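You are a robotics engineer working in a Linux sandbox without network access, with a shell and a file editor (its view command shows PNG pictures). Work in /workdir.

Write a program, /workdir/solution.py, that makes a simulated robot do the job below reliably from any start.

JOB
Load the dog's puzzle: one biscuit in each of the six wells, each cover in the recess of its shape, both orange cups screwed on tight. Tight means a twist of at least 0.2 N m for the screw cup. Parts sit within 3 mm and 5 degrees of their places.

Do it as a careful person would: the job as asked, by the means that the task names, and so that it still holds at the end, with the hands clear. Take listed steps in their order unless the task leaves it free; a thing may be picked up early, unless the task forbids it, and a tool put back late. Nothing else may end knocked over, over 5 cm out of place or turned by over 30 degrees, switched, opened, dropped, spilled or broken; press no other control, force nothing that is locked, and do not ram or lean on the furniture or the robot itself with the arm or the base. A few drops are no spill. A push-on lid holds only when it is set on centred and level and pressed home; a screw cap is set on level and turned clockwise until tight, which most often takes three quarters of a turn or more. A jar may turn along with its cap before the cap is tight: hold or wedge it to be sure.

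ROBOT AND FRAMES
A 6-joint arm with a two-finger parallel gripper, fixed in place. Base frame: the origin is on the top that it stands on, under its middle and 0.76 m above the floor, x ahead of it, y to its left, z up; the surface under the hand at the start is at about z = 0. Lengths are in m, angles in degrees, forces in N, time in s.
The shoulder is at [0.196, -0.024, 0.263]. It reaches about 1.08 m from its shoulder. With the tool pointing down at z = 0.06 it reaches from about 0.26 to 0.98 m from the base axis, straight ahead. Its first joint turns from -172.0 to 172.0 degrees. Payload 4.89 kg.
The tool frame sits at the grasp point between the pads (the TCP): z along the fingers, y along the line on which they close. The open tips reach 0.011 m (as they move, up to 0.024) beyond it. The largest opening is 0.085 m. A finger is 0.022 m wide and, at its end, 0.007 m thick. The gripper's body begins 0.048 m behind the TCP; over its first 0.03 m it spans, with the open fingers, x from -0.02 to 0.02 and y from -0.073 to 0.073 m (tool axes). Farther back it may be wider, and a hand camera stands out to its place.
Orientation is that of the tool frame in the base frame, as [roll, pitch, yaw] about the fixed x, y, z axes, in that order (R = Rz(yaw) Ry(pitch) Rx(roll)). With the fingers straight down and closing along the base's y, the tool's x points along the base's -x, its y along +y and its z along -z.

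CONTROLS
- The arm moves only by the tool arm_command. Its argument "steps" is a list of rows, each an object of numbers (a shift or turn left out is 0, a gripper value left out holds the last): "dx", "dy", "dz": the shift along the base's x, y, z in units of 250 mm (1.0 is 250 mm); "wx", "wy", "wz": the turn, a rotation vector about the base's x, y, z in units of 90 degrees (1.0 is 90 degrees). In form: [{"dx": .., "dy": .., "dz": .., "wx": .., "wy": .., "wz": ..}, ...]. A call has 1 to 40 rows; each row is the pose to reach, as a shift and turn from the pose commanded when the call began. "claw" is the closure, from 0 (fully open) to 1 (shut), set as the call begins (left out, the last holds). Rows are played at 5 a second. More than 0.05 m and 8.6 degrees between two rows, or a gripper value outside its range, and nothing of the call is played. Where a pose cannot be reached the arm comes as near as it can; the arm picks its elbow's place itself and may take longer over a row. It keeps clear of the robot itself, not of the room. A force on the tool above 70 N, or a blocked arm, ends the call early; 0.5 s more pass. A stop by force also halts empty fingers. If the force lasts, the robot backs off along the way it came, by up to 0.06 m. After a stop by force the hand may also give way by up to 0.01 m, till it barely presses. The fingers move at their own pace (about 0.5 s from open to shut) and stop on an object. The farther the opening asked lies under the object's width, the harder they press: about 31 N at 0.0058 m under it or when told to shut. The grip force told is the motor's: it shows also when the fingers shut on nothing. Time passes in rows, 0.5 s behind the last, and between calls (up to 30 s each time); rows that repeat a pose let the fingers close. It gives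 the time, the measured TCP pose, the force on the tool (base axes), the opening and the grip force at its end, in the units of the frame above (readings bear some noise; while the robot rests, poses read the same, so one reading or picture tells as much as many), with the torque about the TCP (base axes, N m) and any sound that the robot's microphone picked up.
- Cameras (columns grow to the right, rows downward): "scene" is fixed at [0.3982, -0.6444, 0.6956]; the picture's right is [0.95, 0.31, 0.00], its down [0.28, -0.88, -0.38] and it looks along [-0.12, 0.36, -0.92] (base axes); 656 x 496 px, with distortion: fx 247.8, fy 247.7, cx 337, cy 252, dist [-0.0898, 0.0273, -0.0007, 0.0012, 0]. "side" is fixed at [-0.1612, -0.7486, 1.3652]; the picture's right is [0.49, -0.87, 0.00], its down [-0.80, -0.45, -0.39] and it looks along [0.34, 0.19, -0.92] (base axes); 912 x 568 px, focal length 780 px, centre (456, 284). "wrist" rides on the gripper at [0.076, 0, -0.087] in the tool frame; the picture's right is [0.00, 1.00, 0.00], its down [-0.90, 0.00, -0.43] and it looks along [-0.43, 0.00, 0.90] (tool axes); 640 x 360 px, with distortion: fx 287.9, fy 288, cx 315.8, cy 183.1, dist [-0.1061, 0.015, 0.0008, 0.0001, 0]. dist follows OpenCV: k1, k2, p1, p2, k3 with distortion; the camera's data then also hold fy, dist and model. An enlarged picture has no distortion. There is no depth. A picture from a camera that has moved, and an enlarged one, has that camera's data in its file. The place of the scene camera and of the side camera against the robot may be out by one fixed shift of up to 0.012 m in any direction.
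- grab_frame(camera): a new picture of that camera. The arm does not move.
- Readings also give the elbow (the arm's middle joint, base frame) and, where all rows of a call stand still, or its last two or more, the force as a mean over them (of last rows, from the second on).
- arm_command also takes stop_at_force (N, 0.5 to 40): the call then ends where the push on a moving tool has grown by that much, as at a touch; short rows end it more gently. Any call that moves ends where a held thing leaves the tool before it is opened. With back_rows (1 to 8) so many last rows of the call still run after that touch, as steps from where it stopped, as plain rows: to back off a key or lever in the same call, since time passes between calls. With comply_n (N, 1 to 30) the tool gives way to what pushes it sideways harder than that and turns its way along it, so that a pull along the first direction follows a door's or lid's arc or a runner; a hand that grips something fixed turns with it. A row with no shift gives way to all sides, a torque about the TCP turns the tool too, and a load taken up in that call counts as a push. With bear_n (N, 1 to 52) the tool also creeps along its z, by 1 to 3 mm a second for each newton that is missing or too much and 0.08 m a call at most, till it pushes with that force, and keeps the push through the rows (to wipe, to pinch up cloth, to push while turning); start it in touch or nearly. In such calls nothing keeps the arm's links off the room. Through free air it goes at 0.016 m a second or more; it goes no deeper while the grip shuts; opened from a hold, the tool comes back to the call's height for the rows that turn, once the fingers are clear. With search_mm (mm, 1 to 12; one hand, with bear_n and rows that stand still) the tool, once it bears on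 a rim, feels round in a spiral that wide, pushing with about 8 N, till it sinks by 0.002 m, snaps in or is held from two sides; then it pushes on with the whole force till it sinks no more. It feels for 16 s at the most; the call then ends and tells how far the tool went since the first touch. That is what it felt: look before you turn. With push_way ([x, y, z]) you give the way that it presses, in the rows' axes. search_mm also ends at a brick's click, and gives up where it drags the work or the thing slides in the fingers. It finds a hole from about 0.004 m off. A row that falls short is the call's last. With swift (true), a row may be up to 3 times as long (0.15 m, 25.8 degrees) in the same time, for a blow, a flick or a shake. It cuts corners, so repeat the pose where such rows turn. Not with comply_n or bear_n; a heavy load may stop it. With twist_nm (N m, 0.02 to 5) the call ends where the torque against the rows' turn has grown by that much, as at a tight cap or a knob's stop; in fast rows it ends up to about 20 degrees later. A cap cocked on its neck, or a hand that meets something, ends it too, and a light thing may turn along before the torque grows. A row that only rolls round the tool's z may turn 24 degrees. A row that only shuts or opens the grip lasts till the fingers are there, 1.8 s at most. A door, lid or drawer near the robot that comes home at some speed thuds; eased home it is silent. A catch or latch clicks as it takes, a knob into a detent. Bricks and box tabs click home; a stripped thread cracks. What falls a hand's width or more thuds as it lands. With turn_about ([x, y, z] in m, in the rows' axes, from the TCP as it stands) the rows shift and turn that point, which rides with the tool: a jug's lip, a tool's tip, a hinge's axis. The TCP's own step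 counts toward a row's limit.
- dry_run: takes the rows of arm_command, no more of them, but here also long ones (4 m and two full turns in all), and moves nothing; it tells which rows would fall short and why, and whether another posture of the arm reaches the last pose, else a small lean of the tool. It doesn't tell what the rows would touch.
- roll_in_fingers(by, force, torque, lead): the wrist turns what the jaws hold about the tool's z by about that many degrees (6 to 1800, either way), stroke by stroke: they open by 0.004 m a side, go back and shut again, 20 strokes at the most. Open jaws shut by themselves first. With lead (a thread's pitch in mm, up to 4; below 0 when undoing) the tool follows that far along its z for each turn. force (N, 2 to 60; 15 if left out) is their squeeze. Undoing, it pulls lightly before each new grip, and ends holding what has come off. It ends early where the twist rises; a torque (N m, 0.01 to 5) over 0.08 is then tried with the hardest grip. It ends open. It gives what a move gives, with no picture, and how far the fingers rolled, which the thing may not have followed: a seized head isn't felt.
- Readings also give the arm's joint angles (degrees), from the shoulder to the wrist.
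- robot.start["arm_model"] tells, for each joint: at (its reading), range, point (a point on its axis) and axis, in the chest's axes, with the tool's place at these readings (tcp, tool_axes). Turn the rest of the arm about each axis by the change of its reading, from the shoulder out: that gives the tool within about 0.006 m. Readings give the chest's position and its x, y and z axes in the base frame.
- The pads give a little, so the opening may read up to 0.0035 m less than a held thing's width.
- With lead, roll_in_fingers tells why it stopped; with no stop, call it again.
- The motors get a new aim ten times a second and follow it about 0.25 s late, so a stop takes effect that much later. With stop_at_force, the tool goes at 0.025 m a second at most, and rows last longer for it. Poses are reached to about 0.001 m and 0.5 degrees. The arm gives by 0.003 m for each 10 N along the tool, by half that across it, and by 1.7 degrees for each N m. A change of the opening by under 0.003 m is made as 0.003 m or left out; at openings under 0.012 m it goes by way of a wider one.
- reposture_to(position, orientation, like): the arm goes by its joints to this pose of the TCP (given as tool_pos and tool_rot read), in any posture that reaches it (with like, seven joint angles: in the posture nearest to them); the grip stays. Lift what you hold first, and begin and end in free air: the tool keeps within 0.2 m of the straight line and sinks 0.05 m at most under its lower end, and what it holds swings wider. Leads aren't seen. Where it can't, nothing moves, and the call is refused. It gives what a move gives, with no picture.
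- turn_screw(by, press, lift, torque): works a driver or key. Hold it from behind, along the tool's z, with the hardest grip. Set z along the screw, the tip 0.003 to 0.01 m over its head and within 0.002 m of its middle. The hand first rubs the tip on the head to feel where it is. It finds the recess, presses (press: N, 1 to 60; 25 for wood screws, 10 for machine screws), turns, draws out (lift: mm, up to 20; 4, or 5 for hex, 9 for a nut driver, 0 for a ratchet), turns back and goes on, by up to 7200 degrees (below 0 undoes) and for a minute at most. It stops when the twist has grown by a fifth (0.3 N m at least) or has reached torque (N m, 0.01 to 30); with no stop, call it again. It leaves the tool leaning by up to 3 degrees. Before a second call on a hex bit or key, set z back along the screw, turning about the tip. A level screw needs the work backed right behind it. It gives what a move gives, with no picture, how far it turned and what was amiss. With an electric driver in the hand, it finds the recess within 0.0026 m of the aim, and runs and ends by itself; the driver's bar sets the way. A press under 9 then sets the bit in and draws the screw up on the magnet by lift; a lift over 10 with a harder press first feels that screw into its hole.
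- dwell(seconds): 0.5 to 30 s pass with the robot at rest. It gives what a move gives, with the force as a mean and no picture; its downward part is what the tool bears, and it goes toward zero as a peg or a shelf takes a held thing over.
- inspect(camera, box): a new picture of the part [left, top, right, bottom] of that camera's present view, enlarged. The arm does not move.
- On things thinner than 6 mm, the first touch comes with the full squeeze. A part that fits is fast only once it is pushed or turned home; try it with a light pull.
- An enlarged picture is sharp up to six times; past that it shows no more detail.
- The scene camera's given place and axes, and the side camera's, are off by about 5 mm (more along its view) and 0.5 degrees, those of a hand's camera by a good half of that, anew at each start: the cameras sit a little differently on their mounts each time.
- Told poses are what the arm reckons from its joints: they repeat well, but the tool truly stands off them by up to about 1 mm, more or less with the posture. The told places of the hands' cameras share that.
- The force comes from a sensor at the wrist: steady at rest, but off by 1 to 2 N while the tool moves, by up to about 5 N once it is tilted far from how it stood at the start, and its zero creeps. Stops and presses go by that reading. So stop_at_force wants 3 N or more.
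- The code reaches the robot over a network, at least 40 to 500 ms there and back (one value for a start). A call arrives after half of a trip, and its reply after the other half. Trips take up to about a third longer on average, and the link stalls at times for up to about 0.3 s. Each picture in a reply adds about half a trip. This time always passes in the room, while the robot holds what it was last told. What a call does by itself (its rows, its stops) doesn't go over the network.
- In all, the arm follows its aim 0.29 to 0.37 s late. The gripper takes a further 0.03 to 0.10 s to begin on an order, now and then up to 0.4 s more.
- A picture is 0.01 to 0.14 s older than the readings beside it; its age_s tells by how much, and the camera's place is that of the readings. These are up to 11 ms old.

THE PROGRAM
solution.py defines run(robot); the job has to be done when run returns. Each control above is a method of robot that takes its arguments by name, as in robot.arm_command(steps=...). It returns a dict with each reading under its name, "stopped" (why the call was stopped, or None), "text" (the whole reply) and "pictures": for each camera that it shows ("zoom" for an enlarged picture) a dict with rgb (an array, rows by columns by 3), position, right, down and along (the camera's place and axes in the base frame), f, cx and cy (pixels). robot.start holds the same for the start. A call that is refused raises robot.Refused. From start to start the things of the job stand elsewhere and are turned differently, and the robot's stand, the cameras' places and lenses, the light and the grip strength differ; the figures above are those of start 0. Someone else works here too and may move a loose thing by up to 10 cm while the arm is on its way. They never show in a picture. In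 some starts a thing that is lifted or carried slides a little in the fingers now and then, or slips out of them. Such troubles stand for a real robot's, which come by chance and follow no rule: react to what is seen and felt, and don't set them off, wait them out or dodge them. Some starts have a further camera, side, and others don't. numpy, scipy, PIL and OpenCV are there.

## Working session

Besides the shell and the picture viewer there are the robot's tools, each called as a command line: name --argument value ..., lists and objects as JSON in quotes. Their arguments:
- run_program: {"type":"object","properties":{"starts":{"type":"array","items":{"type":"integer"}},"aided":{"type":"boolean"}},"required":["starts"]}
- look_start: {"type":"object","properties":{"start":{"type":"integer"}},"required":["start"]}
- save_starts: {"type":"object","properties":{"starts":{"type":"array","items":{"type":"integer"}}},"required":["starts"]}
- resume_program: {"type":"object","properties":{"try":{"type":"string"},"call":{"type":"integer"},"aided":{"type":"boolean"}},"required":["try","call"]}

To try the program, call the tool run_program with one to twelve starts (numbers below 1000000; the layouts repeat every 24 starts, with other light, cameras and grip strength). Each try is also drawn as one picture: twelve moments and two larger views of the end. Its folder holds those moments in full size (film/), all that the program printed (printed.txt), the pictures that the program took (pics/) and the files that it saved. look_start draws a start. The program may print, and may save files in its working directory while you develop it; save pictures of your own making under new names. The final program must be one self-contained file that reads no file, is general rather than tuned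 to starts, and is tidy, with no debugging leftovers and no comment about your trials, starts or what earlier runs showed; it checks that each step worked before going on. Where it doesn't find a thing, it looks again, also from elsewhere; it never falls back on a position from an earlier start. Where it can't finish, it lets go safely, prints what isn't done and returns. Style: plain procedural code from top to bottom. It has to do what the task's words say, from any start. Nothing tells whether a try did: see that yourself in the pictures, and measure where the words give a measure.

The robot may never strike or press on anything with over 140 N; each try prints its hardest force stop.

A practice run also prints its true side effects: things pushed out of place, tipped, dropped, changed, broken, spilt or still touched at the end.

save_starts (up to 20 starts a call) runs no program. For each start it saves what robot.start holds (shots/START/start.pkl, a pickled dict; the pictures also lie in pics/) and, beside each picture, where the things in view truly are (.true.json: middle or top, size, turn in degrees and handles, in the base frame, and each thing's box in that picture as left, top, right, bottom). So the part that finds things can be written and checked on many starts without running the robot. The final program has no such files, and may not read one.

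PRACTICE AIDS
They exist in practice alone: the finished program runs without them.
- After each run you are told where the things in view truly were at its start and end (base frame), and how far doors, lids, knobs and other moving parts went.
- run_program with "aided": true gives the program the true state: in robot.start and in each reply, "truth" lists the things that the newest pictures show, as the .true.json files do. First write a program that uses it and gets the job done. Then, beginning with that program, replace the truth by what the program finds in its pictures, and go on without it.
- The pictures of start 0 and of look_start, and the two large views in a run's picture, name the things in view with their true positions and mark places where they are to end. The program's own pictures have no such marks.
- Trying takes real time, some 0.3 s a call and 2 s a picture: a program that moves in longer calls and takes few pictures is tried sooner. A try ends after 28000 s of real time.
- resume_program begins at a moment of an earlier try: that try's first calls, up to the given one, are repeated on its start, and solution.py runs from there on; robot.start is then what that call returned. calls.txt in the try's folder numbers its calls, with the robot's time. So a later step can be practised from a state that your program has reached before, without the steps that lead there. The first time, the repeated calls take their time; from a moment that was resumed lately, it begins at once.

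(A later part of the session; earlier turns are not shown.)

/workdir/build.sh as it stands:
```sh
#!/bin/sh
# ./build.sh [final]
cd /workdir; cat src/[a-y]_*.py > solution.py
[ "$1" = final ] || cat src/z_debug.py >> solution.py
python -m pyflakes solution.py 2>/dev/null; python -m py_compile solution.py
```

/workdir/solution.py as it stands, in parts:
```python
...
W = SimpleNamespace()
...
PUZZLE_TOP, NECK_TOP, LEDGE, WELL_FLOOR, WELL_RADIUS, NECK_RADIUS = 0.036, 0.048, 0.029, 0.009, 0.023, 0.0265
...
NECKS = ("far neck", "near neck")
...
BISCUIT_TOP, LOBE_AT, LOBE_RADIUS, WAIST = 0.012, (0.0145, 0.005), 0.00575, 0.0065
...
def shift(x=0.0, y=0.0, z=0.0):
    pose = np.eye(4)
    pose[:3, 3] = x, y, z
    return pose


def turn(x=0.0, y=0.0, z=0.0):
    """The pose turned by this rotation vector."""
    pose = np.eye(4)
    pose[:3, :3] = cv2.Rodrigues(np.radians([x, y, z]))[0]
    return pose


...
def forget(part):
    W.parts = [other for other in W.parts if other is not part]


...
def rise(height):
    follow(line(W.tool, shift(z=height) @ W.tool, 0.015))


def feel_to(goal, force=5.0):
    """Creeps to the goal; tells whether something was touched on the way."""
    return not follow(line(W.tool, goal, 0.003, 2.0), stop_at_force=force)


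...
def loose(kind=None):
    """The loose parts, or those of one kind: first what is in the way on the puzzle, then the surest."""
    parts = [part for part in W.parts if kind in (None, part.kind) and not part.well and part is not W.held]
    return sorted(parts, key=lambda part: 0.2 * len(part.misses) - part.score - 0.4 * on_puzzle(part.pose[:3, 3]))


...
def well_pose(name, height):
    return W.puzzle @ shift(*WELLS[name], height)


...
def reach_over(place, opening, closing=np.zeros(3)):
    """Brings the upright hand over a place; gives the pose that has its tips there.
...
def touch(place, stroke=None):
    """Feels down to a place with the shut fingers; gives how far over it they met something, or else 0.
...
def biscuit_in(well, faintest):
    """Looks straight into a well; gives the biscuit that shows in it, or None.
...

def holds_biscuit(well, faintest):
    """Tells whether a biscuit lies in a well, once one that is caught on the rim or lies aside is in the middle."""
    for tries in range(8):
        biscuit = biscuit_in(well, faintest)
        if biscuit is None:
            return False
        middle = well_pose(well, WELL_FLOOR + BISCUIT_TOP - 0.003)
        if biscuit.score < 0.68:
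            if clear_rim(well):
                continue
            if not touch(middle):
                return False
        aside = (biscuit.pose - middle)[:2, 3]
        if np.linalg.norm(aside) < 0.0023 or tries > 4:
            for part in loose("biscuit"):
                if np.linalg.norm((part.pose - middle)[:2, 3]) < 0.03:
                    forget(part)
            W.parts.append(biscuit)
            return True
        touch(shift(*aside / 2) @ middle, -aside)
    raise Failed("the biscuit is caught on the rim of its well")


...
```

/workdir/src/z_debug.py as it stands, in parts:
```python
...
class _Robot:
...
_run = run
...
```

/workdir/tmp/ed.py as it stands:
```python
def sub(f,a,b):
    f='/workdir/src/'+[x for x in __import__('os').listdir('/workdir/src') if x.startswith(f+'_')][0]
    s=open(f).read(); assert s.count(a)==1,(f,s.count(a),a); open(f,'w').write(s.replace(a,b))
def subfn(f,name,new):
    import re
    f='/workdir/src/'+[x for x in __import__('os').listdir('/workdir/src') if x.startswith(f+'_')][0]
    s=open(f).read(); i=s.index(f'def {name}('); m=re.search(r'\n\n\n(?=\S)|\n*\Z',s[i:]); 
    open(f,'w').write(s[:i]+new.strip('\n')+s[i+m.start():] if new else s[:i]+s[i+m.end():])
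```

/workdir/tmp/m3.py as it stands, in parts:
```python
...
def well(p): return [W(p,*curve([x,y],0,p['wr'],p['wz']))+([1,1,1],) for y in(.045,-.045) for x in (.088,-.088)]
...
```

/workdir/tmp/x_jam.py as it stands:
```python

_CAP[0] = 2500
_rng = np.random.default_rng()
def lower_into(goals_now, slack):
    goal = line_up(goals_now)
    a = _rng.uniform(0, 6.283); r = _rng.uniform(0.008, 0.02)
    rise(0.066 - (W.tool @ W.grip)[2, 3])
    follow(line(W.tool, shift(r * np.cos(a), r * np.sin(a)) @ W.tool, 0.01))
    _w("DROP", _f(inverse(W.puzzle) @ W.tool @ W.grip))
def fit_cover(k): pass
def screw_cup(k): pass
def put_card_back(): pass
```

run_program --starts '[48,49,53,54,59,65]' --aided true

```text
start 48: the program crashed; ended at 2503 s after 1461 calls; force stops 0; side effects: none; picture: runs/031_start48/film.png
truly, at the start (base frame, m): dog puzzle middle [0.329, -0.508, 0.024], turned -85.0 degrees; bone biscuit middle [0.331, -0.182, 0.016], turned 133.0 degrees; bone biscuit middle [0.204, -0.285, 0.006], turned -162.0 degrees; bone biscuit middle [0.41, -0.092, 0.016], turned -1.0 degrees; bone biscuit middle [0.229, -0.089, 0.011], turned -92.0 degrees; bone biscuit middle [0.232, -0.166, 0.015], turned 57.0 degrees; bone biscuit middle [0.285, -0.239, 0.016], turned 74.0 degrees; square cover middle [0.298, -0.925, 0.026], turned -90.0 degrees; pentagon cover middle [0.323, -0.714, 0.026], turned -8.0 degrees; round cover middle [0.319, -0.802, 0.026], turned -172.0 degrees; hexagon cover middle [0.402, -0.925, 0.026], turned -90.0 degrees; screw cup middle [0.208, -0.767, 0.012], turned -128.0 degrees; screw cup middle [0.402, -0.825, 0.022], turned -90.0 degrees; biscuit board middle [0.335, -0.196, 0.005], turned -91.0 degrees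; leaflet middle [0.597, -0.479, 0.133], turned -88.0 degrees
truly, at the end (base frame, m): dog puzzle middle [0.328, -0.508, 0.024], turned -85.0 degrees; bone biscuit middle [0.379, -0.591, 0.015], turned 58.0 degrees; bone biscuit middle [0.204, -0.285, 0.006], turned -162.0 degrees; bone biscuit middle [0.41, -0.092, 0.016], turned -1.0 degrees; bone biscuit middle [0.229, -0.089, 0.011], turned -92.0 degrees; bone biscuit middle [0.232, -0.166, 0.015], turned 57.0 degrees; bone biscuit middle [0.285, -0.6, 0.026], turned -156.0 degrees; square cover middle [0.298, -0.925, 0.026], turned -90.0 degrees; pentagon cover middle [0.323, -0.714, 0.026], turned -8.0 degrees; round cover middle [0.319, -0.802, 0.026], turned -172.0 degrees; hexagon cover middle [0.402, -0.925, 0.026], turned -90.0 degrees; screw cup middle [0.208, -0.767, 0.012], turned -128.0 degrees; screw cup middle [0.402, -0.825, 0.022], turned -90.0 degrees; cover board middle [0.35, -0.825, 0.005], turned -90.0 degrees; leaflet middle [0.597, -0.479, 0.133], turned -88.0 degrees; biscuit board middle [0.335, -0.196, 0.005], turned -91.0 degrees
ack (most recent call last):
  File "<frozen runpy>", line 203, in _run_module_as_main
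  File "<frozen runpy>", line 88, in _run_code
  File "solution.py", line 1766, in run
    try: _run(_Robot(robot))
         ~~~~^^^^^^^^^^^^^^^
  File "solution.py", line 1672, in run
    step()
    ~~~~^^
  File "solution.py", line 1670, in <lambda>
    for step in (lambda: load_puzzle(undone), tidy_hand, put_card_back, lambda: rise(0.06)):
                         ~~~~~~~~~~~^^^^^^^^
  File "solution.py", line 1652, in load_puzzle
    if ("biscuit", well) in undone and attempt(load_biscuit, well):
                                       ~~~~~~~^^^^^^^^^^^^^^^^^^^^
  File "solution.py", line 1632, in attempt
    step(well)
    ~~~~^^^^^^
  File "solution.py", line 1701, in f
    try: r = g(*a, **k)
             ~^^^^^^^^^
  File "solution.py", line 1538, in load_biscuit
    if W.falls and holds_biscuit(well, 0.024):
                   ~~~~~~~~~~~~~^^^^^^^^^^^^^
  File "solution.py", line 1701, in f
    try: r = g(*a, **k)
             ~^^^^^^^^^
  File "solution.py", line 1507, in holds_biscuit
    if clear_rim(well):
       ~~~~~~~~~^^^^^^
  File "solution.py", line 1493, in clear_rim
    height, x, y = max((touch(shift(x, y) @ rim), x, y) for x, y in circle(0.013, 4)[0])
                   ~~~^^^^^^^^^^^^^^^^^^^^^^^^^^^^^^^^^^^^^^^^^^^^^^^^^^^^^^^^^^^^^^^^^^
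  File "solution.py", line 1493, in <genexpr>
    height, x, y = max((touch(shift(x, y) @ rim), x, y) for x, y in circle(0.013, 4)[0])
                        ~~~~~^^^^^^^^^^^^^^^^^^^
  File "solution.py", line 1701, in f
    try: r = g(*a, **k)
             ~^^^^^^^^^
  File "solution.py", line 1260, in touch
    met = feel_to(pose, 3.0)
  File "solution.py", line 1701, in f
    try: r = g(*a, **k)
             ~^^^^^^^^^
  File "solution.py", line 408, in feel_to
    return not follow(line(W.tool, goal, 0.003, 2.0), stop_at_force=force)
               ~~~~~~^^^^^^^^^^^^^^^^^^^^^^^^^^^^^^^^^^^^^^^^^^^^^^^^^^^^^
  File "solution.py", line 392, in follow
    note(W.robot.arm_command(steps=rows_through(batch), **options), batch[-1])
         ~~~~~~~~~~~~~~~~~~~^^^^^^^^^^^^^^^^^^^^^^^^^^^^^^^^^^^^^^
  File "solution.py", line 1748, in f
    if W.reply.get("t", 0) > _CAP[0]: raise RuntimeError("dev time cap")
                                      ^^^^^^^^^^^^^^^^^^^^^^^^^^^^^^^^^^
RuntimeError: dev time cap

start 49: the program crashed; ended at 2501 s after 1393 calls; force stops 0; side effects: none; picture: runs/031_start49/film.png
truly, at the start (base frame, m): dog puzzle middle [0.513, -0.367, 0.024], turned 1.0 degrees; bone biscuit middle [0.11, -0.329, 0.016], turned 96.0 degrees; bone biscuit middle [0.117, -0.415, 0.016], turned 132.0 degrees; bone biscuit middle [0.326, -0.491, 0.006], turned -80.0 degrees; bone biscuit middle [0.187, -0.464, 0.012], turned 114.0 degrees; bone biscuit middle [0.165, -0.307, 0.016], turned -40.0 degrees; bone biscuit middle [0.27, -0.493, 0.006], turned 21.0 degrees; square cover middle [0.925, -0.402, 0.026], turned 0.0 degrees; pentagon cover middle [0.737, -0.305, 0.026], turned -44.0 degrees; round cover middle [0.825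, -0.402, 0.026], turned 0.0 degrees; hexagon cover middle [0.925, -0.298, 0.026], turned 0.0 degrees; screw cup middle [0.732, -0.45, 0.022], turned 137.0 degrees; screw cup middle [0.825, -0.298, 0.022], turned 0.0 degrees; leaflet middle [0.492, -0.104, 0.133], turned -5.0 degrees; pepper mill middle [0.523, 0.094, 0.09], turned 103.0 degrees; pillar candle middle [0.609, 0.069, 0.067], turned 1.0 degrees
truly, at the end (base frame, m): dog puzzle middle [0.514, -0.367, 0.024], turned 1.0 degrees; bone biscuit middle [0.601, -0.323, 0.015], turned 161.0 degrees; bone biscuit middle [0.602, -0.411, 0.015], turned 6.0 degrees; bone biscuit middle [0.512, -0.413, 0.028], turned 68.0 degrees; bone biscuit middle [0.187, -0.464, 0.012], turned 114.0 degrees; bone biscuit middle [0.513, -0.322, 0.015], turned -139.0 degrees; bone biscuit middle [0.435, -0.317, 0.028], turned -135.0 degrees; square cover middle [0.925, -0.402, 0.026], turned 0.0 degrees; pentagon cover middle [0.737, -0.305, 0.026], turned -44.0 degrees; round cover middle [0.825, -0.402, 0.026], turned 0.0 degrees; hexagon cover middle [0.925, -0.298, 0.026], turned 0.0 degrees; screw cup middle [0.732, -0.45, 0.022], turned 137.0 degrees; screw cup middle [0.825, -0.298, 0.022], turned 0.0 degrees; biscuit board middle [0.215, -0.35, 0.005], turned 0.0 degrees; leaflet middle [0.512, -0.101, 0.133], turned -6.0 degrees; cover board middle [0.825, -0.35, 0.005], turned 0.0 degrees
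ack (most recent call last):
  File "<frozen runpy>", line 203, in _run_module_as_main
  File "<frozen runpy>", line 88, in _run_code
  File "solution.py", line 1766, in run
    try: _run(_Robot(robot))
         ~~~~^^^^^^^^^^^^^^^
  File "solution.py", line 1672, in run
    step()
    ~~~~^^
  File "solution.py", line 1670, in <lambda>
    for step in (lambda: load_puzzle(undone), tidy_hand, put_card_back, lambda: rise(0.06)):
                         ~~~~~~~~~~~^^^^^^^^
  File "solution.py", line 1652, in load_puzzle
    if ("biscuit", well) in undone and attempt(load_biscuit, well):
                                       ~~~~~~~^^^^^^^^^^^^^^^^^^^^
  File "solution.py", line 1632, in attempt
    step(well)
    ~~~~^^^^^^
  File "solution.py", line 1701, in f
    try: r = g(*a, **k)
             ~^^^^^^^^^
  File "solution.py", line 1538, in load_biscuit
    if W.falls and holds_biscuit(well, 0.024):
                   ~~~~~~~~~~~~~^^^^^^^^^^^^^
  File "solution.py", line 1701, in f
    try: r = g(*a, **k)
             ~^^^^^^^^^
  File "solution.py", line 1507, in holds_biscuit
    if clear_rim(well):
       ~~~~~~~~~^^^^^^
  File "solution.py", line 1493, in clear_rim
    height, x, y = max((touch(shift(x, y) @ rim), x, y) for x, y in circle(0.013, 4)[0])
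                   ~~~^^^^^^^^^^^^^^^^^^^^^^^^^^^^^^^^^^^^^^^^^^^^^^^^^^^^^^^^^^^^^^^^^^
  File "solution.py", line 1493, in <genexpr>
    height, x, y = max((touch(shift(x, y) @ rim), x, y) for x, y in circle(0.013, 4)[0])
                        ~~~~~^^^^^^^^^^^^^^^^^^^
  File "solution.py", line 1701, in f
    try: r = g(*a, **k)
             ~^^^^^^^^^
  File "solution.py", line 1260, in touch
    met = feel_to(pose, 3.0)
  File "solution.py", line 1701, in f
    try: r = g(*a, **k)
             ~^^^^^^^^^
  File "solution.py", line 408, in feel_to
    return not follow(line(W.tool, goal, 0.003, 2.0), stop_at_force=force)
               ~~~~~~^^^^^^^^^^^^^^^^^^^^^^^^^^^^^^^^^^^^^^^^^^^^^^^^^^^^^
  File "solution.py", line 392, in follow
    note(W.robot.arm_command(steps=rows_through(batch), **options), batch[-1])
         ~~~~~~~~~~~~~~~~~~~^^^^^^^^^^^^^^^^^^^^^^^^^^^^^^^^^^^^^^
  File "solution.py", line 1748, in f
    if W.reply.get("t", 0) > _CAP[0]: raise RuntimeError("dev time cap")
                                      ^^^^^^^^^^^^^^^^^^^^^^^^^^^^^^^^^^
RuntimeError: dev time cap

start 53: the program crashed; ended at 2501 s after 1477 calls; force stops 0; side effects: dog biscuit4 is still touched; picture: runs/031_start53/film.png
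truly, at the start (base frame, m): dog puzzle middle [0.256, -0.508, 0.024], turned 155.0 degrees; bone biscuit middle [0.247, -0.084, 0.016], turned 38.0 degrees; bone biscuit middle [0.224, -0.151, 0.012], turned -47.0 degrees; bone biscuit middle [0.413, -0.085, 0.016], turned 14.0 degrees; bone biscuit middle [0.223, -0.228, 0.012], turned -170.0 degrees; bone biscuit middle [0.381, -0.163, 0.016], turned 131.0 degrees; bone biscuit middle [0.325, -0.264, 0.016], turned 59.0 degrees; square cover middle [0.202, -0.807, 0.016], turned -42.0 degrees; pentagon cover middle [0.405, -0.725, 0.026], turned -90.0 degrees; round cover middle [0.298, -0.825, 0.026], turned -90.0 degrees; hexagon cover middle [0.402, -0.925, 0.026], turned -90.0 degrees; screw cup middle [0.314, -0.744, 0.022], turned 8.0 degrees; screw cup middle [0.402, -0.825, 0.022], turned -90.0 degrees; leaflet middle [0.615, -0.476, 0.133], turned -93.0 degrees; biscuit board middle [0.338, -0.18, 0.005], turned -90.0 degrees; pepper mill middle [0.785, -0.52, 0.09], turned 10.0 degrees
truly, at the end (base frame, m): dog puzzle middle [0.256, -0.508, 0.024], turned 155.0 degrees; bone biscuit middle [0.316, -0.586, 0.015], turned 5.0 degrees; bone biscuit middle [0.237, -0.549, 0.015], turned 62.0 degrees; bone biscuit middle [0.413, -0.085, 0.016], turned 14.0 degrees; bone biscuit middle [0.223, -0.228, 0.012], turned -170.0 degrees; bone biscuit middle [0.155, -0.522, 0.027], turned 99.0 degrees; bone biscuit middle [0.325, -0.264, 0.016], turned 59.0 degrees; square cover middle [0.202, -0.807, 0.016], turned -42.0 degrees; pentagon cover middle [0.405, -0.725, 0.026], turned -90.0 degrees; round cover middle [0.298, -0.825, 0.026], turned -90.0 degrees; hexagon cover middle [0.402, -0.925, 0.026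], turned -90.0 degrees; screw cup middle [0.314, -0.744, 0.022], turned 8.0 degrees; screw cup middle [0.402, -0.825, 0.022], turned -90.0 degrees; cover board middle [0.35, -0.825, 0.005], turned -90.0 degrees; biscuit board middle [0.338, -0.18, 0.005], turned -90.0 degrees
entagon well: the biscuit is caught on the rim of its well.
At the pentagon well: the biscuit is caught on the rim of its well.
At the pentagon well: the biscuit is caught on the rim of its well.
At the pentagon well: the biscuit is caught on the rim of its well.
At the pentagon well: the biscuit is caught on the rim of its well.
At the pentagon well: the biscuit is caught on the rim of its well.
Traceback (most recent call last):
  File "solution.py", line 1766, in run
    try: _run(_Robot(robot))
         ~~~~^^^^^^^^^^^^^^^
  File "solution.py", line 1672, in run
    step()
    ~~~~^^
  File "solution.py", line 1670, in <lambda>
    for step in (lambda: load_puzzle(undone), tidy_hand, put_card_back, lambda: rise(0.06)):
                         ~~~~~~~~~~~^^^^^^^^
  File "solution.py", line 1652, in load_puzzle
    if ("biscuit", well) in undone and attempt(load_biscuit, well):
                                       ~~~~~~~^^^^^^^^^^^^^^^^^^^^
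  File "solution.py", line 1632, in attempt
    step(well)
    ~~~~^^^^^^
  File "solution.py", line 1701, in f
    try: r = g(*a, **k)
             ~^^^^^^^^^
  File "solution.py", line 1538, in load_biscuit
    if W.falls and holds_biscuit(well, 0.024):
                   ~~~~~~~~~~~~~^^^^^^^^^^^^^
  File "solution.py", line 1701, in f
    try: r = g(*a, **k)
             ~^^^^^^^^^
  File "solution.py", line 1507, in holds_biscuit
    if clear_rim(well):
       ~~~~~~~~~^^^^^^
  File "solution.py", line 1495, in clear_rim
    touch(shift(x, y) @ rim, (-x, -y))
    ~~~~~^^^^^^^^^^^^^^^^^^^^^^^^^^^^^
  File "solution.py", line 1701, in f
    try: r = g(*a, **k)
             ~^^^^^^^^^
  File "solution.py", line 1264, in touch
    rise(0.04)
    ~~~~^^^^^^
  File "solution.py", line 403, in rise
    follow(line(W.tool, shift(z=height) @ W.tool, 0.015))
    ~~~~~~^^^^^^^^^^^^^^^^^^^^^^^^^^^^^^^^^^^^^^^^^^^^^^^
  File "solution.py", line 392, in follow
    note(W.robot.arm_command(steps=rows_through(batch), **options), batch[-1])
         ~~~~~~~~~~~~~~~~~~~^^^^^^^^^^^^^^^^^^^^^^^^^^^^^^^^^^^^^^
  File "solution.py", line 1748, in f
    if W.reply.get("t", 0) > _CAP[0]: raise RuntimeError("dev time cap")
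                                      ^^^^^^^^^^^^^^^^^^^^^^^^^^^^^^^^^^
RuntimeError: dev time cap

start 54: the program crashed; ended at 2503 s after 1506 calls; force stops 0; side effects: dog biscuit2 is still touched; picture: runs/031_start54/film.png
truly, at the start (base frame, m): dog puzzle middle [0.58, 0.156, 0.024], turned 45.0 degrees; bone biscuit middle [0.297, -0.106, 0.016], turned 91.0 degrees; bone biscuit middle [0.445, -0.115, 0.016], turned -27.0 degrees; bone biscuit middle [0.285, -0.174, 0.012], turned 52.0 degrees; bone biscuit middle [0.501, -0.109, 0.006], turned 134.0 degrees; bone biscuit middle [0.351, -0.158, 0.016], turned 85.0 degrees; bone biscuit middle [0.539, -0.071, 0.006], turned 16.0 degrees; square cover middle [0.709, 0.469, 0.021], turned -43.0 degrees; pentagon cover middle [0.645, 0.384, 0.023], turned -44.0 degrees; round cover middle [0.847, 0.212, 0.016], turned 69.0 degrees; hexagon cover middle [0.829, 0.479, 0.026], turned 45.0 degrees; screw cup middle [0.813, 0.311, 0.022], turned -5.0 degrees; screw cup middle [0.759, 0.408, 0.022], turned 45.0 degrees; leaflet middle [0.379, 0.281, 0.133], turned 44.0 degrees; pepper mill middle [0.272, 0.463, 0.09], turned 145.0 degrees; pillar candle middle [0.334, 0.525, 0.067], turned 45.0 degrees
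truly, at the end (base frame, m): dog puzzle middle [0.58, 0.156, 0.024], turned 45.0 degrees; bone biscuit middle [0.675, 0.186, 0.015], turned 134.0 degrees; bone biscuit middle [0.487, 0.126, 0.015], turned -55.0 degrees; bone biscuit middle [0.552, 0.054, 0.03], turned 95.0 degrees; bone biscuit middle [0.545, 0.188, 0.027], turned -22.0 degrees; bone biscuit middle [0.611, 0.248, 0.015], turned -133.0 degrees; bone biscuit middle [0.611, 0.122, 0.02], turned 49.0 degrees; square cover middle [0.709, 0.469, 0.021], turned -43.0 degrees; pentagon cover middle [0.645, 0.384, 0.023], turned -44.0 degrees; round cover middle [0.847, 0.212, 0.016], turned 69.0 degrees; hexagon cover middle [0.829, 0.479, 0.026], turned 45.0 degrees; screw cup middle [0.813, 0.311, 0.022], turned -5.0 degrees; screw cup middle [0.759, 0.408, 0.022], turned 45.0 degrees; biscuit board middle [0.364, -0.06, 0.005], turned 45.0 degrees; leaflet middle [0.395, 0.314, 0.133], turned 44.0 degrees; cover board middle [0.795, 0.371, 0.005], turned 45.0 degrees
At the hexagon well: the biscuit is caught on the rim of its well.
At the round well: the biscuit is caught on the rim of its well.
At the round well: the biscuit is caught on the rim of its well.
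At the round well: the biscuit is caught on the rim of its well.
Traceback (most recent call last):
  File "solution.py", line 1766, in run
    try: _run(_Robot(robot))
         ~~~~^^^^^^^^^^^^^^^
  File "solution.py", line 1672, in run
    step()
    ~~~~^^
  File "solution.py", line 1670, in <lambda>
    for step in (lambda: load_puzzle(undone), tidy_hand, put_card_back, lambda: rise(0.06)):
                         ~~~~~~~~~~~^^^^^^^^
  File "solution.py", line 1652, in load_puzzle
    if ("biscuit", well) in undone and attempt(load_biscuit, well):
                                       ~~~~~~~^^^^^^^^^^^^^^^^^^^^
  File "solution.py", line 1632, in attempt
    step(well)
    ~~~~^^^^^^
  File "solution.py", line 1701, in f
    try: r = g(*a, **k)
             ~^^^^^^^^^
  File "solution.py", line 1538, in load_biscuit
    if W.falls and holds_biscuit(well, 0.024):
                   ~~~~~~~~~~~~~^^^^^^^^^^^^^
  File "solution.py", line 1701, in f
    try: r = g(*a, **k)
             ~^^^^^^^^^
  File "solution.py", line 1507, in holds_biscuit
    if clear_rim(well):
       ~~~~~~~~~^^^^^^
  File "solution.py", line 1495, in clear_rim
    touch(shift(x, y) @ rim, (-x, -y))
    ~~~~~^^^^^^^^^^^^^^^^^^^^^^^^^^^^^
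  File "solution.py", line 1701, in f
    try: r = g(*a, **k)
             ~^^^^^^^^^
  File "solution.py", line 1264, in touch
    rise(0.04)
    ~~~~^^^^^^
  File "solution.py", line 403, in rise
    follow(line(W.tool, shift(z=height) @ W.tool, 0.015))
    ~~~~~~^^^^^^^^^^^^^^^^^^^^^^^^^^^^^^^^^^^^^^^^^^^^^^^
  File "solution.py", line 392, in follow
    note(W.robot.arm_command(steps=rows_through(batch), **options), batch[-1])
         ~~~~~~~~~~~~~~~~~~~^^^^^^^^^^^^^^^^^^^^^^^^^^^^^^^^^^^^^^
  File "solution.py", line 1748, in f
    if W.reply.get("t", 0) > _CAP[0]: raise RuntimeError("dev time cap")
                                      ^^^^^^^^^^^^^^^^^^^^^^^^^^^^^^^^^^
RuntimeError: dev time cap

start 59: the program ran to its end; ended at 2224 s after 1232 calls; force stops 0; side effects: none; picture: runs/031_start59/film.png
truly, at the start (base frame, m): dog puzzle middle [0.58, 0.156, 0.024], turned 45.0 degrees; bone biscuit middle [0.368, -0.205, 0.014], turned 126.0 degrees; bone biscuit middle [0.581, -0.045, 0.006], turned -31.0 degrees; bone biscuit middle [0.275, -0.201, 0.006], turned 80.0 degrees; bone biscuit middle [0.356, -0.037, 0.016], turned 63.0 degrees; bone biscuit middle [0.392, 0.023, 0.016], turned 57.0 degrees; bone biscuit middle [0.46, -0.001, 0.016], turned 81.0 degrees; square cover middle [0.903, 0.405, 0.026], turned 45.0 degrees; pentagon cover middle [0.651, 0.386, 0.024], turned -148.0 degrees; round cover middle [0.816, 0.195, 0.016], turned 104.0 degrees; hexagon cover middle [0.829, 0.479, 0.026], turned 45.0 degrees; screw cup middle [0.738, 0.317, 0.022], turned 57.0 degrees; screw cup middle [0.759, 0.408, 0.022], turned 45.0 degrees; biscuit board middle [0.364, -0.06, 0.005], turned 45.0 degrees
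truly, at the end (base frame, m): dog puzzle middle [0.58, 0.156, 0.024], turned 45.0 degrees; bone biscuit middle [0.484, 0.124, 0.024], turned 161.0 degrees; bone biscuit middle [0.54, 0.19, 0.029], turned 96.0 degrees; bone biscuit middle [0.612, 0.13, 0.03], turned 71.0 degrees; bone biscuit middle [0.609, 0.251, 0.02], turned 103.0 degrees; bone biscuit middle [0.674, 0.184, 0.02], turned 73.0 degrees; bone biscuit middle [0.549, 0.061, 0.015], turned 91.0 degrees; square cover middle [0.903, 0.405, 0.026], turned 45.0 degrees; pentagon cover middle [0.651, 0.386, 0.024], turned -148.0 degrees; round cover middle [0.816, 0.195, 0.016], turned 104.0 degrees; hexagon cover middle [0.829, 0.479, 0.026], turned 45.0 degrees; screw cup middle [0.738, 0.317, 0.022], turned 57.0 degrees; screw cup middle [0.759, 0.408, 0.022], turned 45.0 degrees; leaflet middle [0.382, 0.346, 0.133], turned 44.0 degrees; biscuit board middle [0.364, -0.06, 0.005], turned 45.0 degrees; pepper mill middle [0.282, 0.459, 0.09], turned 146.0 degrees
At the round well: the biscuit is caught on the rim of its well.
At the round well: the biscuit is caught on the rim of its well.
At the round well: the biscuit is caught on the rim of its well.
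At the round well: the biscuit is caught on the rim of its well.
The puzzle is loaded.

start 65: the program crashed; ended at 2502 s after 1341 calls; force stops 0; side effects: none; picture: runs/031_start65/film.png
truly, at the start (base frame, m): dog puzzle middle [0.552, -0.173, 0.024], turned 42.0 degrees; bone biscuit middle [0.359, 0.161, 0.016], turned -9.0 degrees; bone biscuit middle [0.384, 0.304, 0.006], turned 122.0 degrees; bone biscuit middle [0.283, 0.224, 0.006], turned 127.0 degrees; bone biscuit middle [0.343, 0.004, 0.014], turned -79.0 degrees; bone biscuit middle [0.407, 0.071, 0.016], turned 160.0 degrees; bone biscuit middle [0.412, -0.099, 0.006], turned -125.0 degrees; square cover middle [0.724, -0.404, 0.021], turned 24.0 degrees; pentagon cover middle [0.806, -0.213, 0.026], turned -44.0 degrees; round cover middle [0.802, -0.36, 0.026], turned -44.0 degrees; hexagon cover middle [0.946, -0.356, 0.026], turned -44.0 degrees; screw cup middle [0.621, -0.33, 0.012], turned -53.0 degrees; screw cup middle [0.727, -0.249, 0.022], turned 49.0 degrees; biscuit board middle [0.4, 0.095, 0.005], turned -45.0 degrees; leaflet middle [0.758, 0.103, 0.133], turned -40.0 degrees
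truly, at the end (base frame, m): dog puzzle middle [0.552, -0.173, 0.024], turned 42.0 degrees; bone biscuit middle [0.509, -0.274, 0.028], turned -139.0 degrees; bone biscuit middle [0.384, 0.304, 0.006], turned 122.0 degrees; bone biscuit middle [0.283, 0.224, 0.006], turned 127.0 degrees; bone biscuit middle [0.343, 0.004, 0.014], turned -79.0 degrees; bone biscuit middle [0.407, 0.071, 0.016], turned 160.0 degrees; bone biscuit middle [0.412, -0.099, 0.006], turned -125.0 degrees; square cover middle [0.724, -0.404, 0.021], turned 24.0 degrees; pentagon cover middle [0.806, -0.213, 0.026], turned -44.0 degrees; round cover middle [0.802, -0.36, 0.026], turned -44.0 degrees; hexagon cover middle [0.946, -0.356, 0.026], turned -44.0 degrees; screw cup middle [0.621, -0.33, 0.012], turned -53.0 degrees; screw cup middle [0.727, -0.249, 0.022], turned 49.0 degrees; cover board middle [0.839, -0.323, 0.005], turned -44.0 degrees; biscuit board middle [0.4, 0.095, 0.005], turned -45.0 degrees; leaflet middle [0.758, 0.103, 0.133], turned -40.0 degrees
ools/robot_link.py", line 74, in <module>
  File "solution.py", line 1766, in run
    try: _run(_Robot(robot))
         ~~~~^^^^^^^^^^^^^^^
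  File "solution.py", line 1672, in run
    step()
    ~~~~^^
  File "solution.py", line 1670, in <lambda>
    for step in (lambda: load_puzzle(undone), tidy_hand, put_card_back, lambda: rise(0.06)):
                         ~~~~~~~~~~~^^^^^^^^
  File "solution.py", line 1652, in load_puzzle
    if ("biscuit", well) in undone and attempt(load_biscuit, well):
                                       ~~~~~~~^^^^^^^^^^^^^^^^^^^^
  File "solution.py", line 1632, in attempt
    step(well)
    ~~~~^^^^^^
  File "solution.py", line 1701, in f
    try: r = g(*a, **k)
             ~^^^^^^^^^
  File "solution.py", line 1538, in load_biscuit
    if W.falls and holds_biscuit(well, 0.024):
                   ~~~~~~~~~~~~~^^^^^^^^^^^^^
  File "solution.py", line 1701, in f
    try: r = g(*a, **k)
             ~^^^^^^^^^
  File "solution.py", line 1507, in holds_biscuit
    if clear_rim(well):
       ~~~~~~~~~^^^^^^
  File "solution.py", line 1493, in clear_rim
    height, x, y = max((touch(shift(x, y) @ rim), x, y) for x, y in circle(0.013, 4)[0])
                   ~~~^^^^^^^^^^^^^^^^^^^^^^^^^^^^^^^^^^^^^^^^^^^^^^^^^^^^^^^^^^^^^^^^^^
  File "solution.py", line 1493, in <genexpr>
    height, x, y = max((touch(shift(x, y) @ rim), x, y) for x, y in circle(0.013, 4)[0])
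                        ~~~~~^^^^^^^^^^^^^^^^^^^
  File "solution.py", line 1701, in f
    try: r = g(*a, **k)
             ~^^^^^^^^^
  File "solution.py", line 1259, in touch
    pose = reach_over(place, 0.0)
  File "solution.py", line 1249, in reach_over
    if travel(shift(z=CARRY_HEIGHT + 0.006 - place[2, 3]) @ pose, opening, then=[pose]):
       ~~~~~~^^^^^^^^^^^^^^^^^^^^^^^^^^^^^^^^^^^^^^^^^^^^^^^^^^^^^^^^^^^^^^^^^^^^^^^^^^
  File "solution.py", line 441, in travel
    if route is None or not robot_accepts(route + list(then)):
                            ~~~~~~~~~~~~~^^^^^^^^^^^^^^^^^^^^
  File "solution.py", line 435, in robot_accepts
    return "would fall short" not in W.robot.dry_run(steps=rows_through(chosen))["text"]
                                     ~~~~~~~~~~~~~~~^^^^^^^^^^^^^^^^^^^^^^^^^^^^
  File "solution.py", line 1748, in f
    if W.reply.get("t", 0) > _CAP[0]: raise RuntimeError("dev time cap")
                                      ^^^^^^^^^^^^^^^^^^^^^^^^^^^^^^^^^^
RuntimeError: dev time cap
```

```bash
cd /workdir; python - <<'E'
s=open('src/z_debug.py').read()
s=s.replace('''    try: _run(_Robot(robot))
''','''    try: _run(_Robot(robot))
    except RuntimeError as e: print(e)
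''')
open('src/z_debug.py','w').write(s)
E
for s in 48 49 53 54 59 65; do echo == $s; grep -E 'DROP|biscuit_in|holds_biscuit' runs/031_start$s/log.txt | sed 's/bone biscuit//; s/  */ /g' | cut -c1-110 | awk '/DROP/{n=0} {n++} n<5' ; done
```

```text
== 48
 DROP <73.9 46.3 65.9 y-148.9 t0.0>
 biscuit_in pentagon 0.49 [ [ 6. -4. 29.] tilt 90 z [0.009, 0.05]]
 biscuit_in pentagon 0.4 [ [ 2. -9. 30.] tilt 90 z [0.007, 0.053]]
 biscuit_in pentagon 0.66 [ [-3. 1. 25.] tilt 147 z [0.009, 0.042]]
 DROP <73.0 -52.4 65.6 y152.9 t0.0>
 biscuit_in hexagon 0.5 [ [ 1. -15. 28.] tilt 47 z [0.009, 0.047]]
 biscuit_in hexagon 0.46 [ [ -0. -14. 28.] tilt 48 z [0.009, 0.047]]
 biscuit_in hexagon 0.4 [ [ -1. -13. 28.] tilt 46 z [0.009, 0.047]]
== 49
 DROP <105.5 43.9 66.1 y150.4 t0.0>
 biscuit_in pentagon 0.44 [ [15. -5. 29.] tilt 49 z [0.008, 0.049]]
 biscuit_in pentagon 0.43 [ [14. -5. 29.] tilt 48 z [0.008, 0.049]]
 biscuit_in pentagon 0.44 [ [14. -5. 28.] tilt 47 z [0.008, 0.049]]
 DROP <99.0 -37.2 65.5 y-179.9 t0.5>
 biscuit_in hexagon 0.57 [ [-1. -1. 25.] tilt 148 z [0.009, 0.041]]
 biscuit_in hexagon 0.81 [ [ 2. 0. 15.] tilt 180 z [0.009, 0.021]]
 holds_biscuit hexagon True
 DROP <13.6 56.3 66.3 y-179.2 t0.0>
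 biscuit_in far neck 0.82 [ [ 2. -0. 16.] tilt 180 z [0.009, 0.021]]
 holds_biscuit far neck True
 biscuit_in near neck None 
 DROP <0.3 -34.4 65.7 y120.7 t0.7>
 biscuit_in near neck 0.65 [ [-2. -2. 29.] tilt 90 z [0.007, 0.051]]
 biscuit_in near neck 0.54 [ [-1. -2. 28.] tilt 90 z [0.007, 0.05]]
 holds_biscuit near neck True
 DROP <-92.0 31.5 65.9 y32.1 t0.5>
 biscuit_in square 0.56 [ [11. 7. 30.] tilt 101 z [0.007, 0.052]]
 biscuit_in square 0.54 [ [12. 7. 29.] tilt 100 z [0.007, 0.052]]
 biscuit_in square 0.44 [ [12. 7. 29.] tilt 95 z [0.007, 0.051]]
== 53
 DROP <-101.4 59.4 66.1 y-148.2 t1.0>
 biscuit_in square 0.79 [ [-2. 4. 15.] tilt 0 z [0.009, 0.021]]
 biscuit_in square 0.82 [ [ 1. 1. 16.] tilt 0 z [0.009, 0.021]]
 holds_biscuit square True
 DROP <-13.5 30.6 65.8 y-37.9 t0.0>
 biscuit_in far neck None [ [-13. -14. 54.] tilt 0 z [0.048, 0.06]]
 holds_biscuit far neck False
 biscuit_in far neck None [ [-13. -14. 54.] tilt 0 z [0.048, 0.06]]
 DROP <8.0 42.9 66.1 y-30.2 t0.6>
 biscuit_in far neck 0.38 [ [ 4. 6. 30.] tilt 124 z [0.008, 0.051]]
 holds_biscuit far neck True
 biscuit_in pentagon None 
 DROP <85.8 54.0 66.2 y-59.6 t0.0>
 biscuit_in pentagon 0.32 [ [-7. 10. 28.] tilt 45 z [0.008, 0.048]]
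 biscuit_in pentagon 0.31 [ [-7. 10. 28.] tilt 45 z [0.008, 0.047]]
 biscuit_in pentagon 0.34 [ [-6. 10. 28.] tilt 45 z [0.008, 0.047]]
== 54
 DROP <92.2 33.2 66.4 y90.1 t0.0>
 biscuit_in pentagon 0.56 [ [ 1. 2. 26.] tilt 148 z [0.009, 0.041]]
 biscuit_in pentagon 0.71 [ [-1. -1. 16.] tilt 180 z [0.009, 0.021]]
 holds_biscuit pentagon True
 DROP <79.7 -52.5 65.9 y90.9 t0.0>
 biscuit_in hexagon 0.46 [ [ 2. -13. 28.] tilt 47 z [0.008, 0.049]]
 biscuit_in hexagon 0.37 [ [ 1. -12. 28.] tilt 46 z [0.008, 0.048]]
 biscuit_in hexagon 0.35 [ [ 1. -12. 29.] tilt 46 z [0.008, 0.048]]
 DROP <-2.0 36.0 66.1 y120.2 t0.3>
 biscuit_in far neck 0.49 [ [-3. 6. 29.] tilt 123 z [0.009, 0.05]]
 holds_biscuit far neck True
 biscuit_in near neck None 
 DROP <1.3 -34.1 66.3 y0.2 t0.0>
 biscuit_in near neck 0.57 [ [-3. 0. 20.] tilt 90 z [0.009, 0.031]]
 holds_biscuit near neck True
 biscuit_in square None 
 DROP <-98.3 40.9 65.5 y150.2 t0.3>
 biscuit_in square 0.35 [ [ 8. 0. 29.] tilt 90 z [0.009, 0.05]]
 biscuit_in square 0.37 [ [ 9. 10. 30.] tilt 57 z [0.009, 0.051]]
 biscuit_in square 0.6 [ [ 5. 4. 26.] tilt 34 z [0.008, 0.043]]
 DROP <-93.8 -53.8 65.6 y89.4 t0.0>
 biscuit_in round 0.51 [ [-8. -6. 28.] tilt 90 z [0.007, 0.05]]
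 biscuit_in round 0.46 [ [-9. -7. 28.] tilt 90 z [0.007, 0.05]]
 biscuit_in round 0.43 [ [-8. -7. 29.] tilt 90 z [0.007, 0.051]]
== 59
 DROP <82.9 -38.8 66.2 y29.9 t0.0>
 biscuit_in hexagon 0.49 [ [-2. -1. 20.] tilt 90 z [0.009, 0.031]]
 holds_biscuit hexagon True
 DROP <98.0 42.3 65.8 y60.2 t0.5>
 biscuit_in pentagon 0.51 [ [-1. 3. 20.] tilt 90 z [0.009, 0.031]]
 holds_biscuit pentagon True
 DROP <9.9 -50.5 66.0 y90.7 t0.5>
 biscuit_in near neck 0.29 [ [ 9. -4. 54.] tilt 15 z [0.044, 0.065]]
 biscuit_in near neck 0.5 [ [ 4. 5. 30.] tilt 90 z [0.007, 0.053]]
 holds_biscuit near neck True
 DROP <-12.9 59.1 65.9 y120.3 t0.0>
 biscuit_in far neck 0.38 [ [-5. 8. 29.] tilt 90 z [0.009, 0.05]]
 biscuit_in far neck 0.41 [ [-5. 8. 29.] tilt 90 z [0.009, 0.05]]
 holds_biscuit far neck True
 DROP <-100.6 -32.8 66.2 y60.4 t0.0>
 biscuit_in round 0.32 [ [11. 8. 28.] tilt 132 z [0.008, 0.049]]
 biscuit_in round 0.32 [ [ 9. 7. 28.] tilt 135 z [0.009, 0.046]]
 biscuit_in round 0.28 [ [ 9. 7. 27.] tilt 136 z [0.009, 0.046]]
 DROP <-92.2 52.8 66.2 y121.8 t0.4>
 biscuit_in square 0.5 [ [-5. 3. 26.] tilt 33 z [0.008, 0.043]]
 biscuit_in square 0.63 [ [-5. 1. 25.] tilt 30 z [0.008, 0.041]]
 biscuit_in square 0.62 [ [-4. 1. 24.] tilt 29 z [0.008, 0.041]]
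== 65
 DROP <-73.4 -50.4 66.2 y90.2 t0.5>
 biscuit_in round 0.46 [ [-10. -7. 29.] tilt 90 z [0.006, 0.051]]
 biscuit_in round 0.5 [ [-9. -6. 28.] tilt 90 z [0.007, 0.05]]
 biscuit_in round 0.56 [ [-10. -4. 29.] tilt 90 z [0.007, 0.05]]
```

```bash
cd /workdir; grep -E 'DROP|biscuit_in|touch|bear' runs/031_start48/log.txt | sed 's/bone biscuit//; s/  */ /g' | cut -c1-150 | head -40
```

```text
 DROP <73.9 46.3 65.9 y-148.9 t0.0>
 biscuit_in pentagon 0.49 [ [ 6. -4. 29.] tilt 90 z [0.009, 0.05]]
 touch <390.5 -583.3 33.0 y-85.2 t0.0> -> 0.0
 touch <372.1 -583.3 33.0 y-85.2 t0.0> -> 10.4
 touch <372.1 -601.6 33.0 y-85.2 t0.0> -> 16.1
 touch <390.5 -601.6 33.0 y-85.2 t0.0> -> 16.1
 bear [0.3813, -0.5918, 0.0747] 34.6 [-0.09, 0.13, -0.02] [0.35, 0.29, 2.5] 
 touch <390.5 -601.6 33.0 y-85.2 t0.0> (-0.009192,0.009192) -> 16.0
 biscuit_in pentagon 0.4 [ [ 2. -9. 30.] tilt 90 z [0.007, 0.053]]
 touch <390.5 -583.3 33.0 y-85.2 t0.0> -> 0.0
 touch <372.1 -583.3 33.0 y-85.2 t0.0> -> 16.0
 touch <372.1 -601.7 33.0 y-85.2 t0.0> -> 17.5
 touch <390.5 -601.7 33.0 y-85.2 t0.0> -> 0.0
 bear [0.3806, -0.5919, 0.0751] 35.2 [0.06, -0.01, -0.01] [-0.61, 0.26, 3.08] 
 touch <372.1 -601.7 33.0 y-85.2 t0.0> (0.009192,0.009192) -> 16.1
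 biscuit_in pentagon 0.66 [ [-3. 1. 25.] tilt 147 z [0.009, 0.042]]
 touch <390.6 -583.1 33.0 y-85.2 t0.0> -> 5.5
 touch <372.2 -583.1 33.0 y-85.2 t0.0> -> 4.9
 touch <372.2 -601.5 33.0 y-85.2 t0.0> -> 0.0
 touch <390.6 -601.5 33.0 y-85.2 t0.0> -> 0.0
 touch <390.6 -583.1 33.0 y-85.2 t0.0> (-0.009192,-0.009192) -> 0.0
 biscuit_in pentagon 0.81 [ [-2. -2. 15.] tilt 180 z [0.009, 0.021]]
 DROP <73.0 -52.4 65.6 y152.9 t0.0>
 biscuit_in hexagon 0.5 [ [ 1. -15. 28.] tilt 47 z [0.009, 0.047]]
 touch <300.7 -590.0 33.0 y-85.2 t0.0> -> 0.0
 touch <282.3 -590.0 33.0 y-85.2 t0.0> -> 1.8
 touch <282.3 -608.4 33.0 y-85.2 t0.0> -> 5.7
 touch <300.7 -608.4 33.0 y-85.2 t0.0> -> 0.0
 bear [0.2912, -0.5995, 0.0528] -70.3 [-0.1, 0.0, -0.01] [1.07, 0.19, 1.77] 
 touch <282.3 -608.4 33.0 y-85.2 t0.0> (0.009192,0.009192) -> 6.8
 biscuit_in hexagon 0.46 [ [ -0. -14. 28.] tilt 48 z [0.009, 0.047]]
 touch <300.6 -590.0 33.1 y-85.2 t0.0> -> 0.0
 touch <282.3 -590.0 33.1 y-85.2 t0.0> -> 3.8
 touch <282.3 -608.4 33.1 y-85.2 t0.0> -> 6.5
 touch <300.6 -608.4 33.1 y-85.2 t0.0> -> 0.0
 bear [0.2913, -0.599, 0.0535] -69.9 [0.15, 0.02, 0.0] [0.53, -0.13, 1.97] 
 touch <282.3 -608.4 33.1 y-85.2 t0.0> (0.009192,0.009192) -> 7.2
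 biscuit_in hexagon 0.4 [ [ -1. -13. 28.] tilt 46 z [0.009, 0.047]]
 touch <300.6 -590.1 32.9 y-85.2 t0.0> -> 0.0
 touch <282.2 -590.1 32.9 y-85.2 t0.0> -> 4.0
```

```bash
cd /workdir; for f in $(grep -l "slipped out" runs/0[12]*/log.txt); do echo "== $f"; grep -B6 -A0 "slipped out" $f | grep -E "line_up|slipped|!!|check_grip|feel_to" | cut -c1-260; done 2>/dev/null | head -70
```

```text
== runs/014_start51/log.txt
      !! #883 arm_command tool_pos: [0.3104, 0.0092, 0.2799] moment: [-0.07, -0.04, 0.0] opening: 0.0531 grasp_force: 0.1 the upper arm leant on something, up to 39 N heard: thud hardest press of base, trunk or arm so far: 37 N stops so far: 41, the hardest at
      FAILED look_at the cup slipped out of the fingers
== runs/017_start76/log.txt
  [201s #108] line_up fn
   !! #110 arm_command tool_pos: [0.193, -0.379, 0.0961] moment: [-0.19, -0.19, -0.02] opening: 0.0139 grasp_force: 0.1 stopped in row 12: the held thing left the tool; the commanded pose is now the measured one
   FAILED line_up the biscuit slipped out of the fingers
== runs/017_start88/log.txt
   feel_to False goal <101.8 -283.4 38.4 y127.5 t16.0> at <101.8 -283.4 38.4 y127.5 t16.0> F [0.2, -0.1, -0.1]
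  [335s #211] line_up fn
   !! #213 arm_command tool_pos: [0.2718, -0.384, 0.0947] moment: [-0.05, 0.08, 0.04] opening: 0.0184 grasp_force: 0.0 stopped in row 13: the held thing left the tool; the commanded pose is now the measured one
   FAILED line_up the biscuit slipped out of the fingers
== runs/018_start102/log.txt
   feel_to False goal <297.9 -106.3 38.9 y-179.2 t8.0> at <297.9 -106.3 38.9 y-179.2 t8.0> F [0.7, 0.6, -0.5]
   !! #183 arm_command tool_pos: [0.3045, -0.1057, 0.0841] mean force: [0.27, 1.02, -0.52] moment: [-0.07, 0.1, -0.01] opening: 0.0384 grasp_force: 0.1 stopped in row 6: the held thing left the tool; the commanded pose is now the measured one
   FAILED take the biscuit slipped out of the fingers
== runs/018_start107/log.txt
   feel_to False goal <273.4 -207.1 28.7 y86.9 t24.0> at <273.4 -207.1 28.7 y86.9 t24.0> F [-1.4, 1.2, 0.7]
   !! #406 arm_command tool_pos: [0.2736, -0.2121, 0.0503] moment: [-0.17, -0.1, -0.08] opening: 0.0148 grasp_force: 0.0 stopped in row 3: the held thing left the tool; the commanded pose is now the measured one
   FAILED take the biscuit slipped out of the fingers
== runs/018_start97/log.txt
   feel_to False goal <116.4 -415.2 37.6 y41.6 t0.0> at <116.4 -415.2 37.6 y41.6 t0.0> F [0.1, 0.1, 0.2]
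  [280s #156] line_up fn
   !! #158 arm_command tool_pos: [0.3299, -0.4577, 0.0923] moment: [-0.05, 0.03, -0.05] opening: 0.0384 grasp_force: 0.1 stopped in row 13: the held thing left the tool; the commanded pose is now the measured one
   FAILED line_up the biscuit slipped out of the fingers
== runs/029_start156/log.txt
   feel_to False goal <774.2 -402.6 47.4 y-113.0 t0.0> at <774.2 -402.6 47.4 y-113.0 t0.0> F [1.1, -0.2, -0.2]
  [591s #333] line_up fn
   !! #335 arm_command tool_pos: [0.7079, -0.4195, 0.104] moment: [0.03, 0.18, 0.0] opening: 0.0122 grasp_force: 0.0 stopped in row 5: the held thing left the tool; the commanded pose is now the measured one
   FAILED line_up the round slipped out of the fingers
== runs/029_start162/log.txt
   feel_to False goal <346.0 -139.9 37.6 y-177.9 t0.0> at <346.0 -139.9 37.6 y-177.9 t0.0> F [-0.1, -0.3, 0.8]
  [111s #49] line_up fn
   !! #51 arm_command tool_pos: [0.5404, -0.0776, 0.0919] moment: [-0.03, -0.02, -0.01] opening: 0.0365 grasp_force: 0.0 stopped in row 15: the held thing left the tool; the commanded pose is now the measured one
   FAILED line_up the biscuit slipped out of the fingers
   feel_to False goal <245.2 -145.3 34.8 y113.2 t29.7> at <245.2 -145.3 34.8 y113.2 t29.7> F [-0.7, 0.9, 0.1]
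  [308s #164] line_up fn
   !! #166 arm_command tool_pos: [0.4052, -0.1374, 0.0939] moment: [-0.08, -0.06, 0.01] opening: 0.0365 grasp_force: 0.0 stopped in row 19: the held thing left the tool; the commanded pose is now the measured one
   FAILED line_up the biscuit slipped out of the fingers
```

```bash
cd /workdir; cd tmp; python - <<'E'
from ed import *
subfn('h','clear_rim','''
def sweep_rim(well):
    """Sweeps the shut fingers inward just over a well's rim, from all round, to push in what is caught on it."""
    rim = well_pose(well, (NECK_TOP if well in NECKS else PUZZLE_TOP) + 0.002)
    for angle in W.random.uniform(0, 60) + np.arange(0, 360, 60):
        way = turn(z=angle)[:3, 0]
        pose = reach_over(shift(*0.042 * way) @ rim, 0.0, way)
        if not feel_to(pose, 3.0):
            feel_to(shift(*-0.036 * way) @ pose, 3.0)
        rise(0.04)
''')
subfn('h','holds_biscuit','''
def holds_biscuit(well, faintest):
    """Tells whether a biscuit is in a well. One that is caught on the rim or lies aside is brought to the middle."""
    for tries_left in range(5, -1, -1):
        biscuit = biscuit_in(well, faintest)
        middle = well_pose(well, WELL_FLOOR + BISCUIT_TOP - 0.003)
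        height = 0.003 if biscuit and biscuit.score > 0.68 else biscuit and touch(middle)
        if not height:
            return False
        aside = (biscuit.pose - middle)[:2, 3]
        if tries_left and height > 0.006:
            sweep_rim(well)
        elif tries_left and np.linalg.norm(aside) > 0.0023:
            touch(shift(*aside / 2) @ middle, -aside)
        else:
            break
    for part in loose("biscuit"):
        if np.linalg.norm((part.pose - middle)[:2, 3]) < 0.03:
            forget(part)
    W.parts.append(biscuit)
    return True
''')
E
cd ..; cat >> tmp/x_jam.py <<'E'
_lb = load_biscuit
def load_biscuit(well):
    if well not in NECKS: _lb(well)
_CAP[0] = 1500
E
./build.sh; cat tmp/x_jam.py >> solution.py; python -m py_compile solution.py
```

```text
(no output)
```

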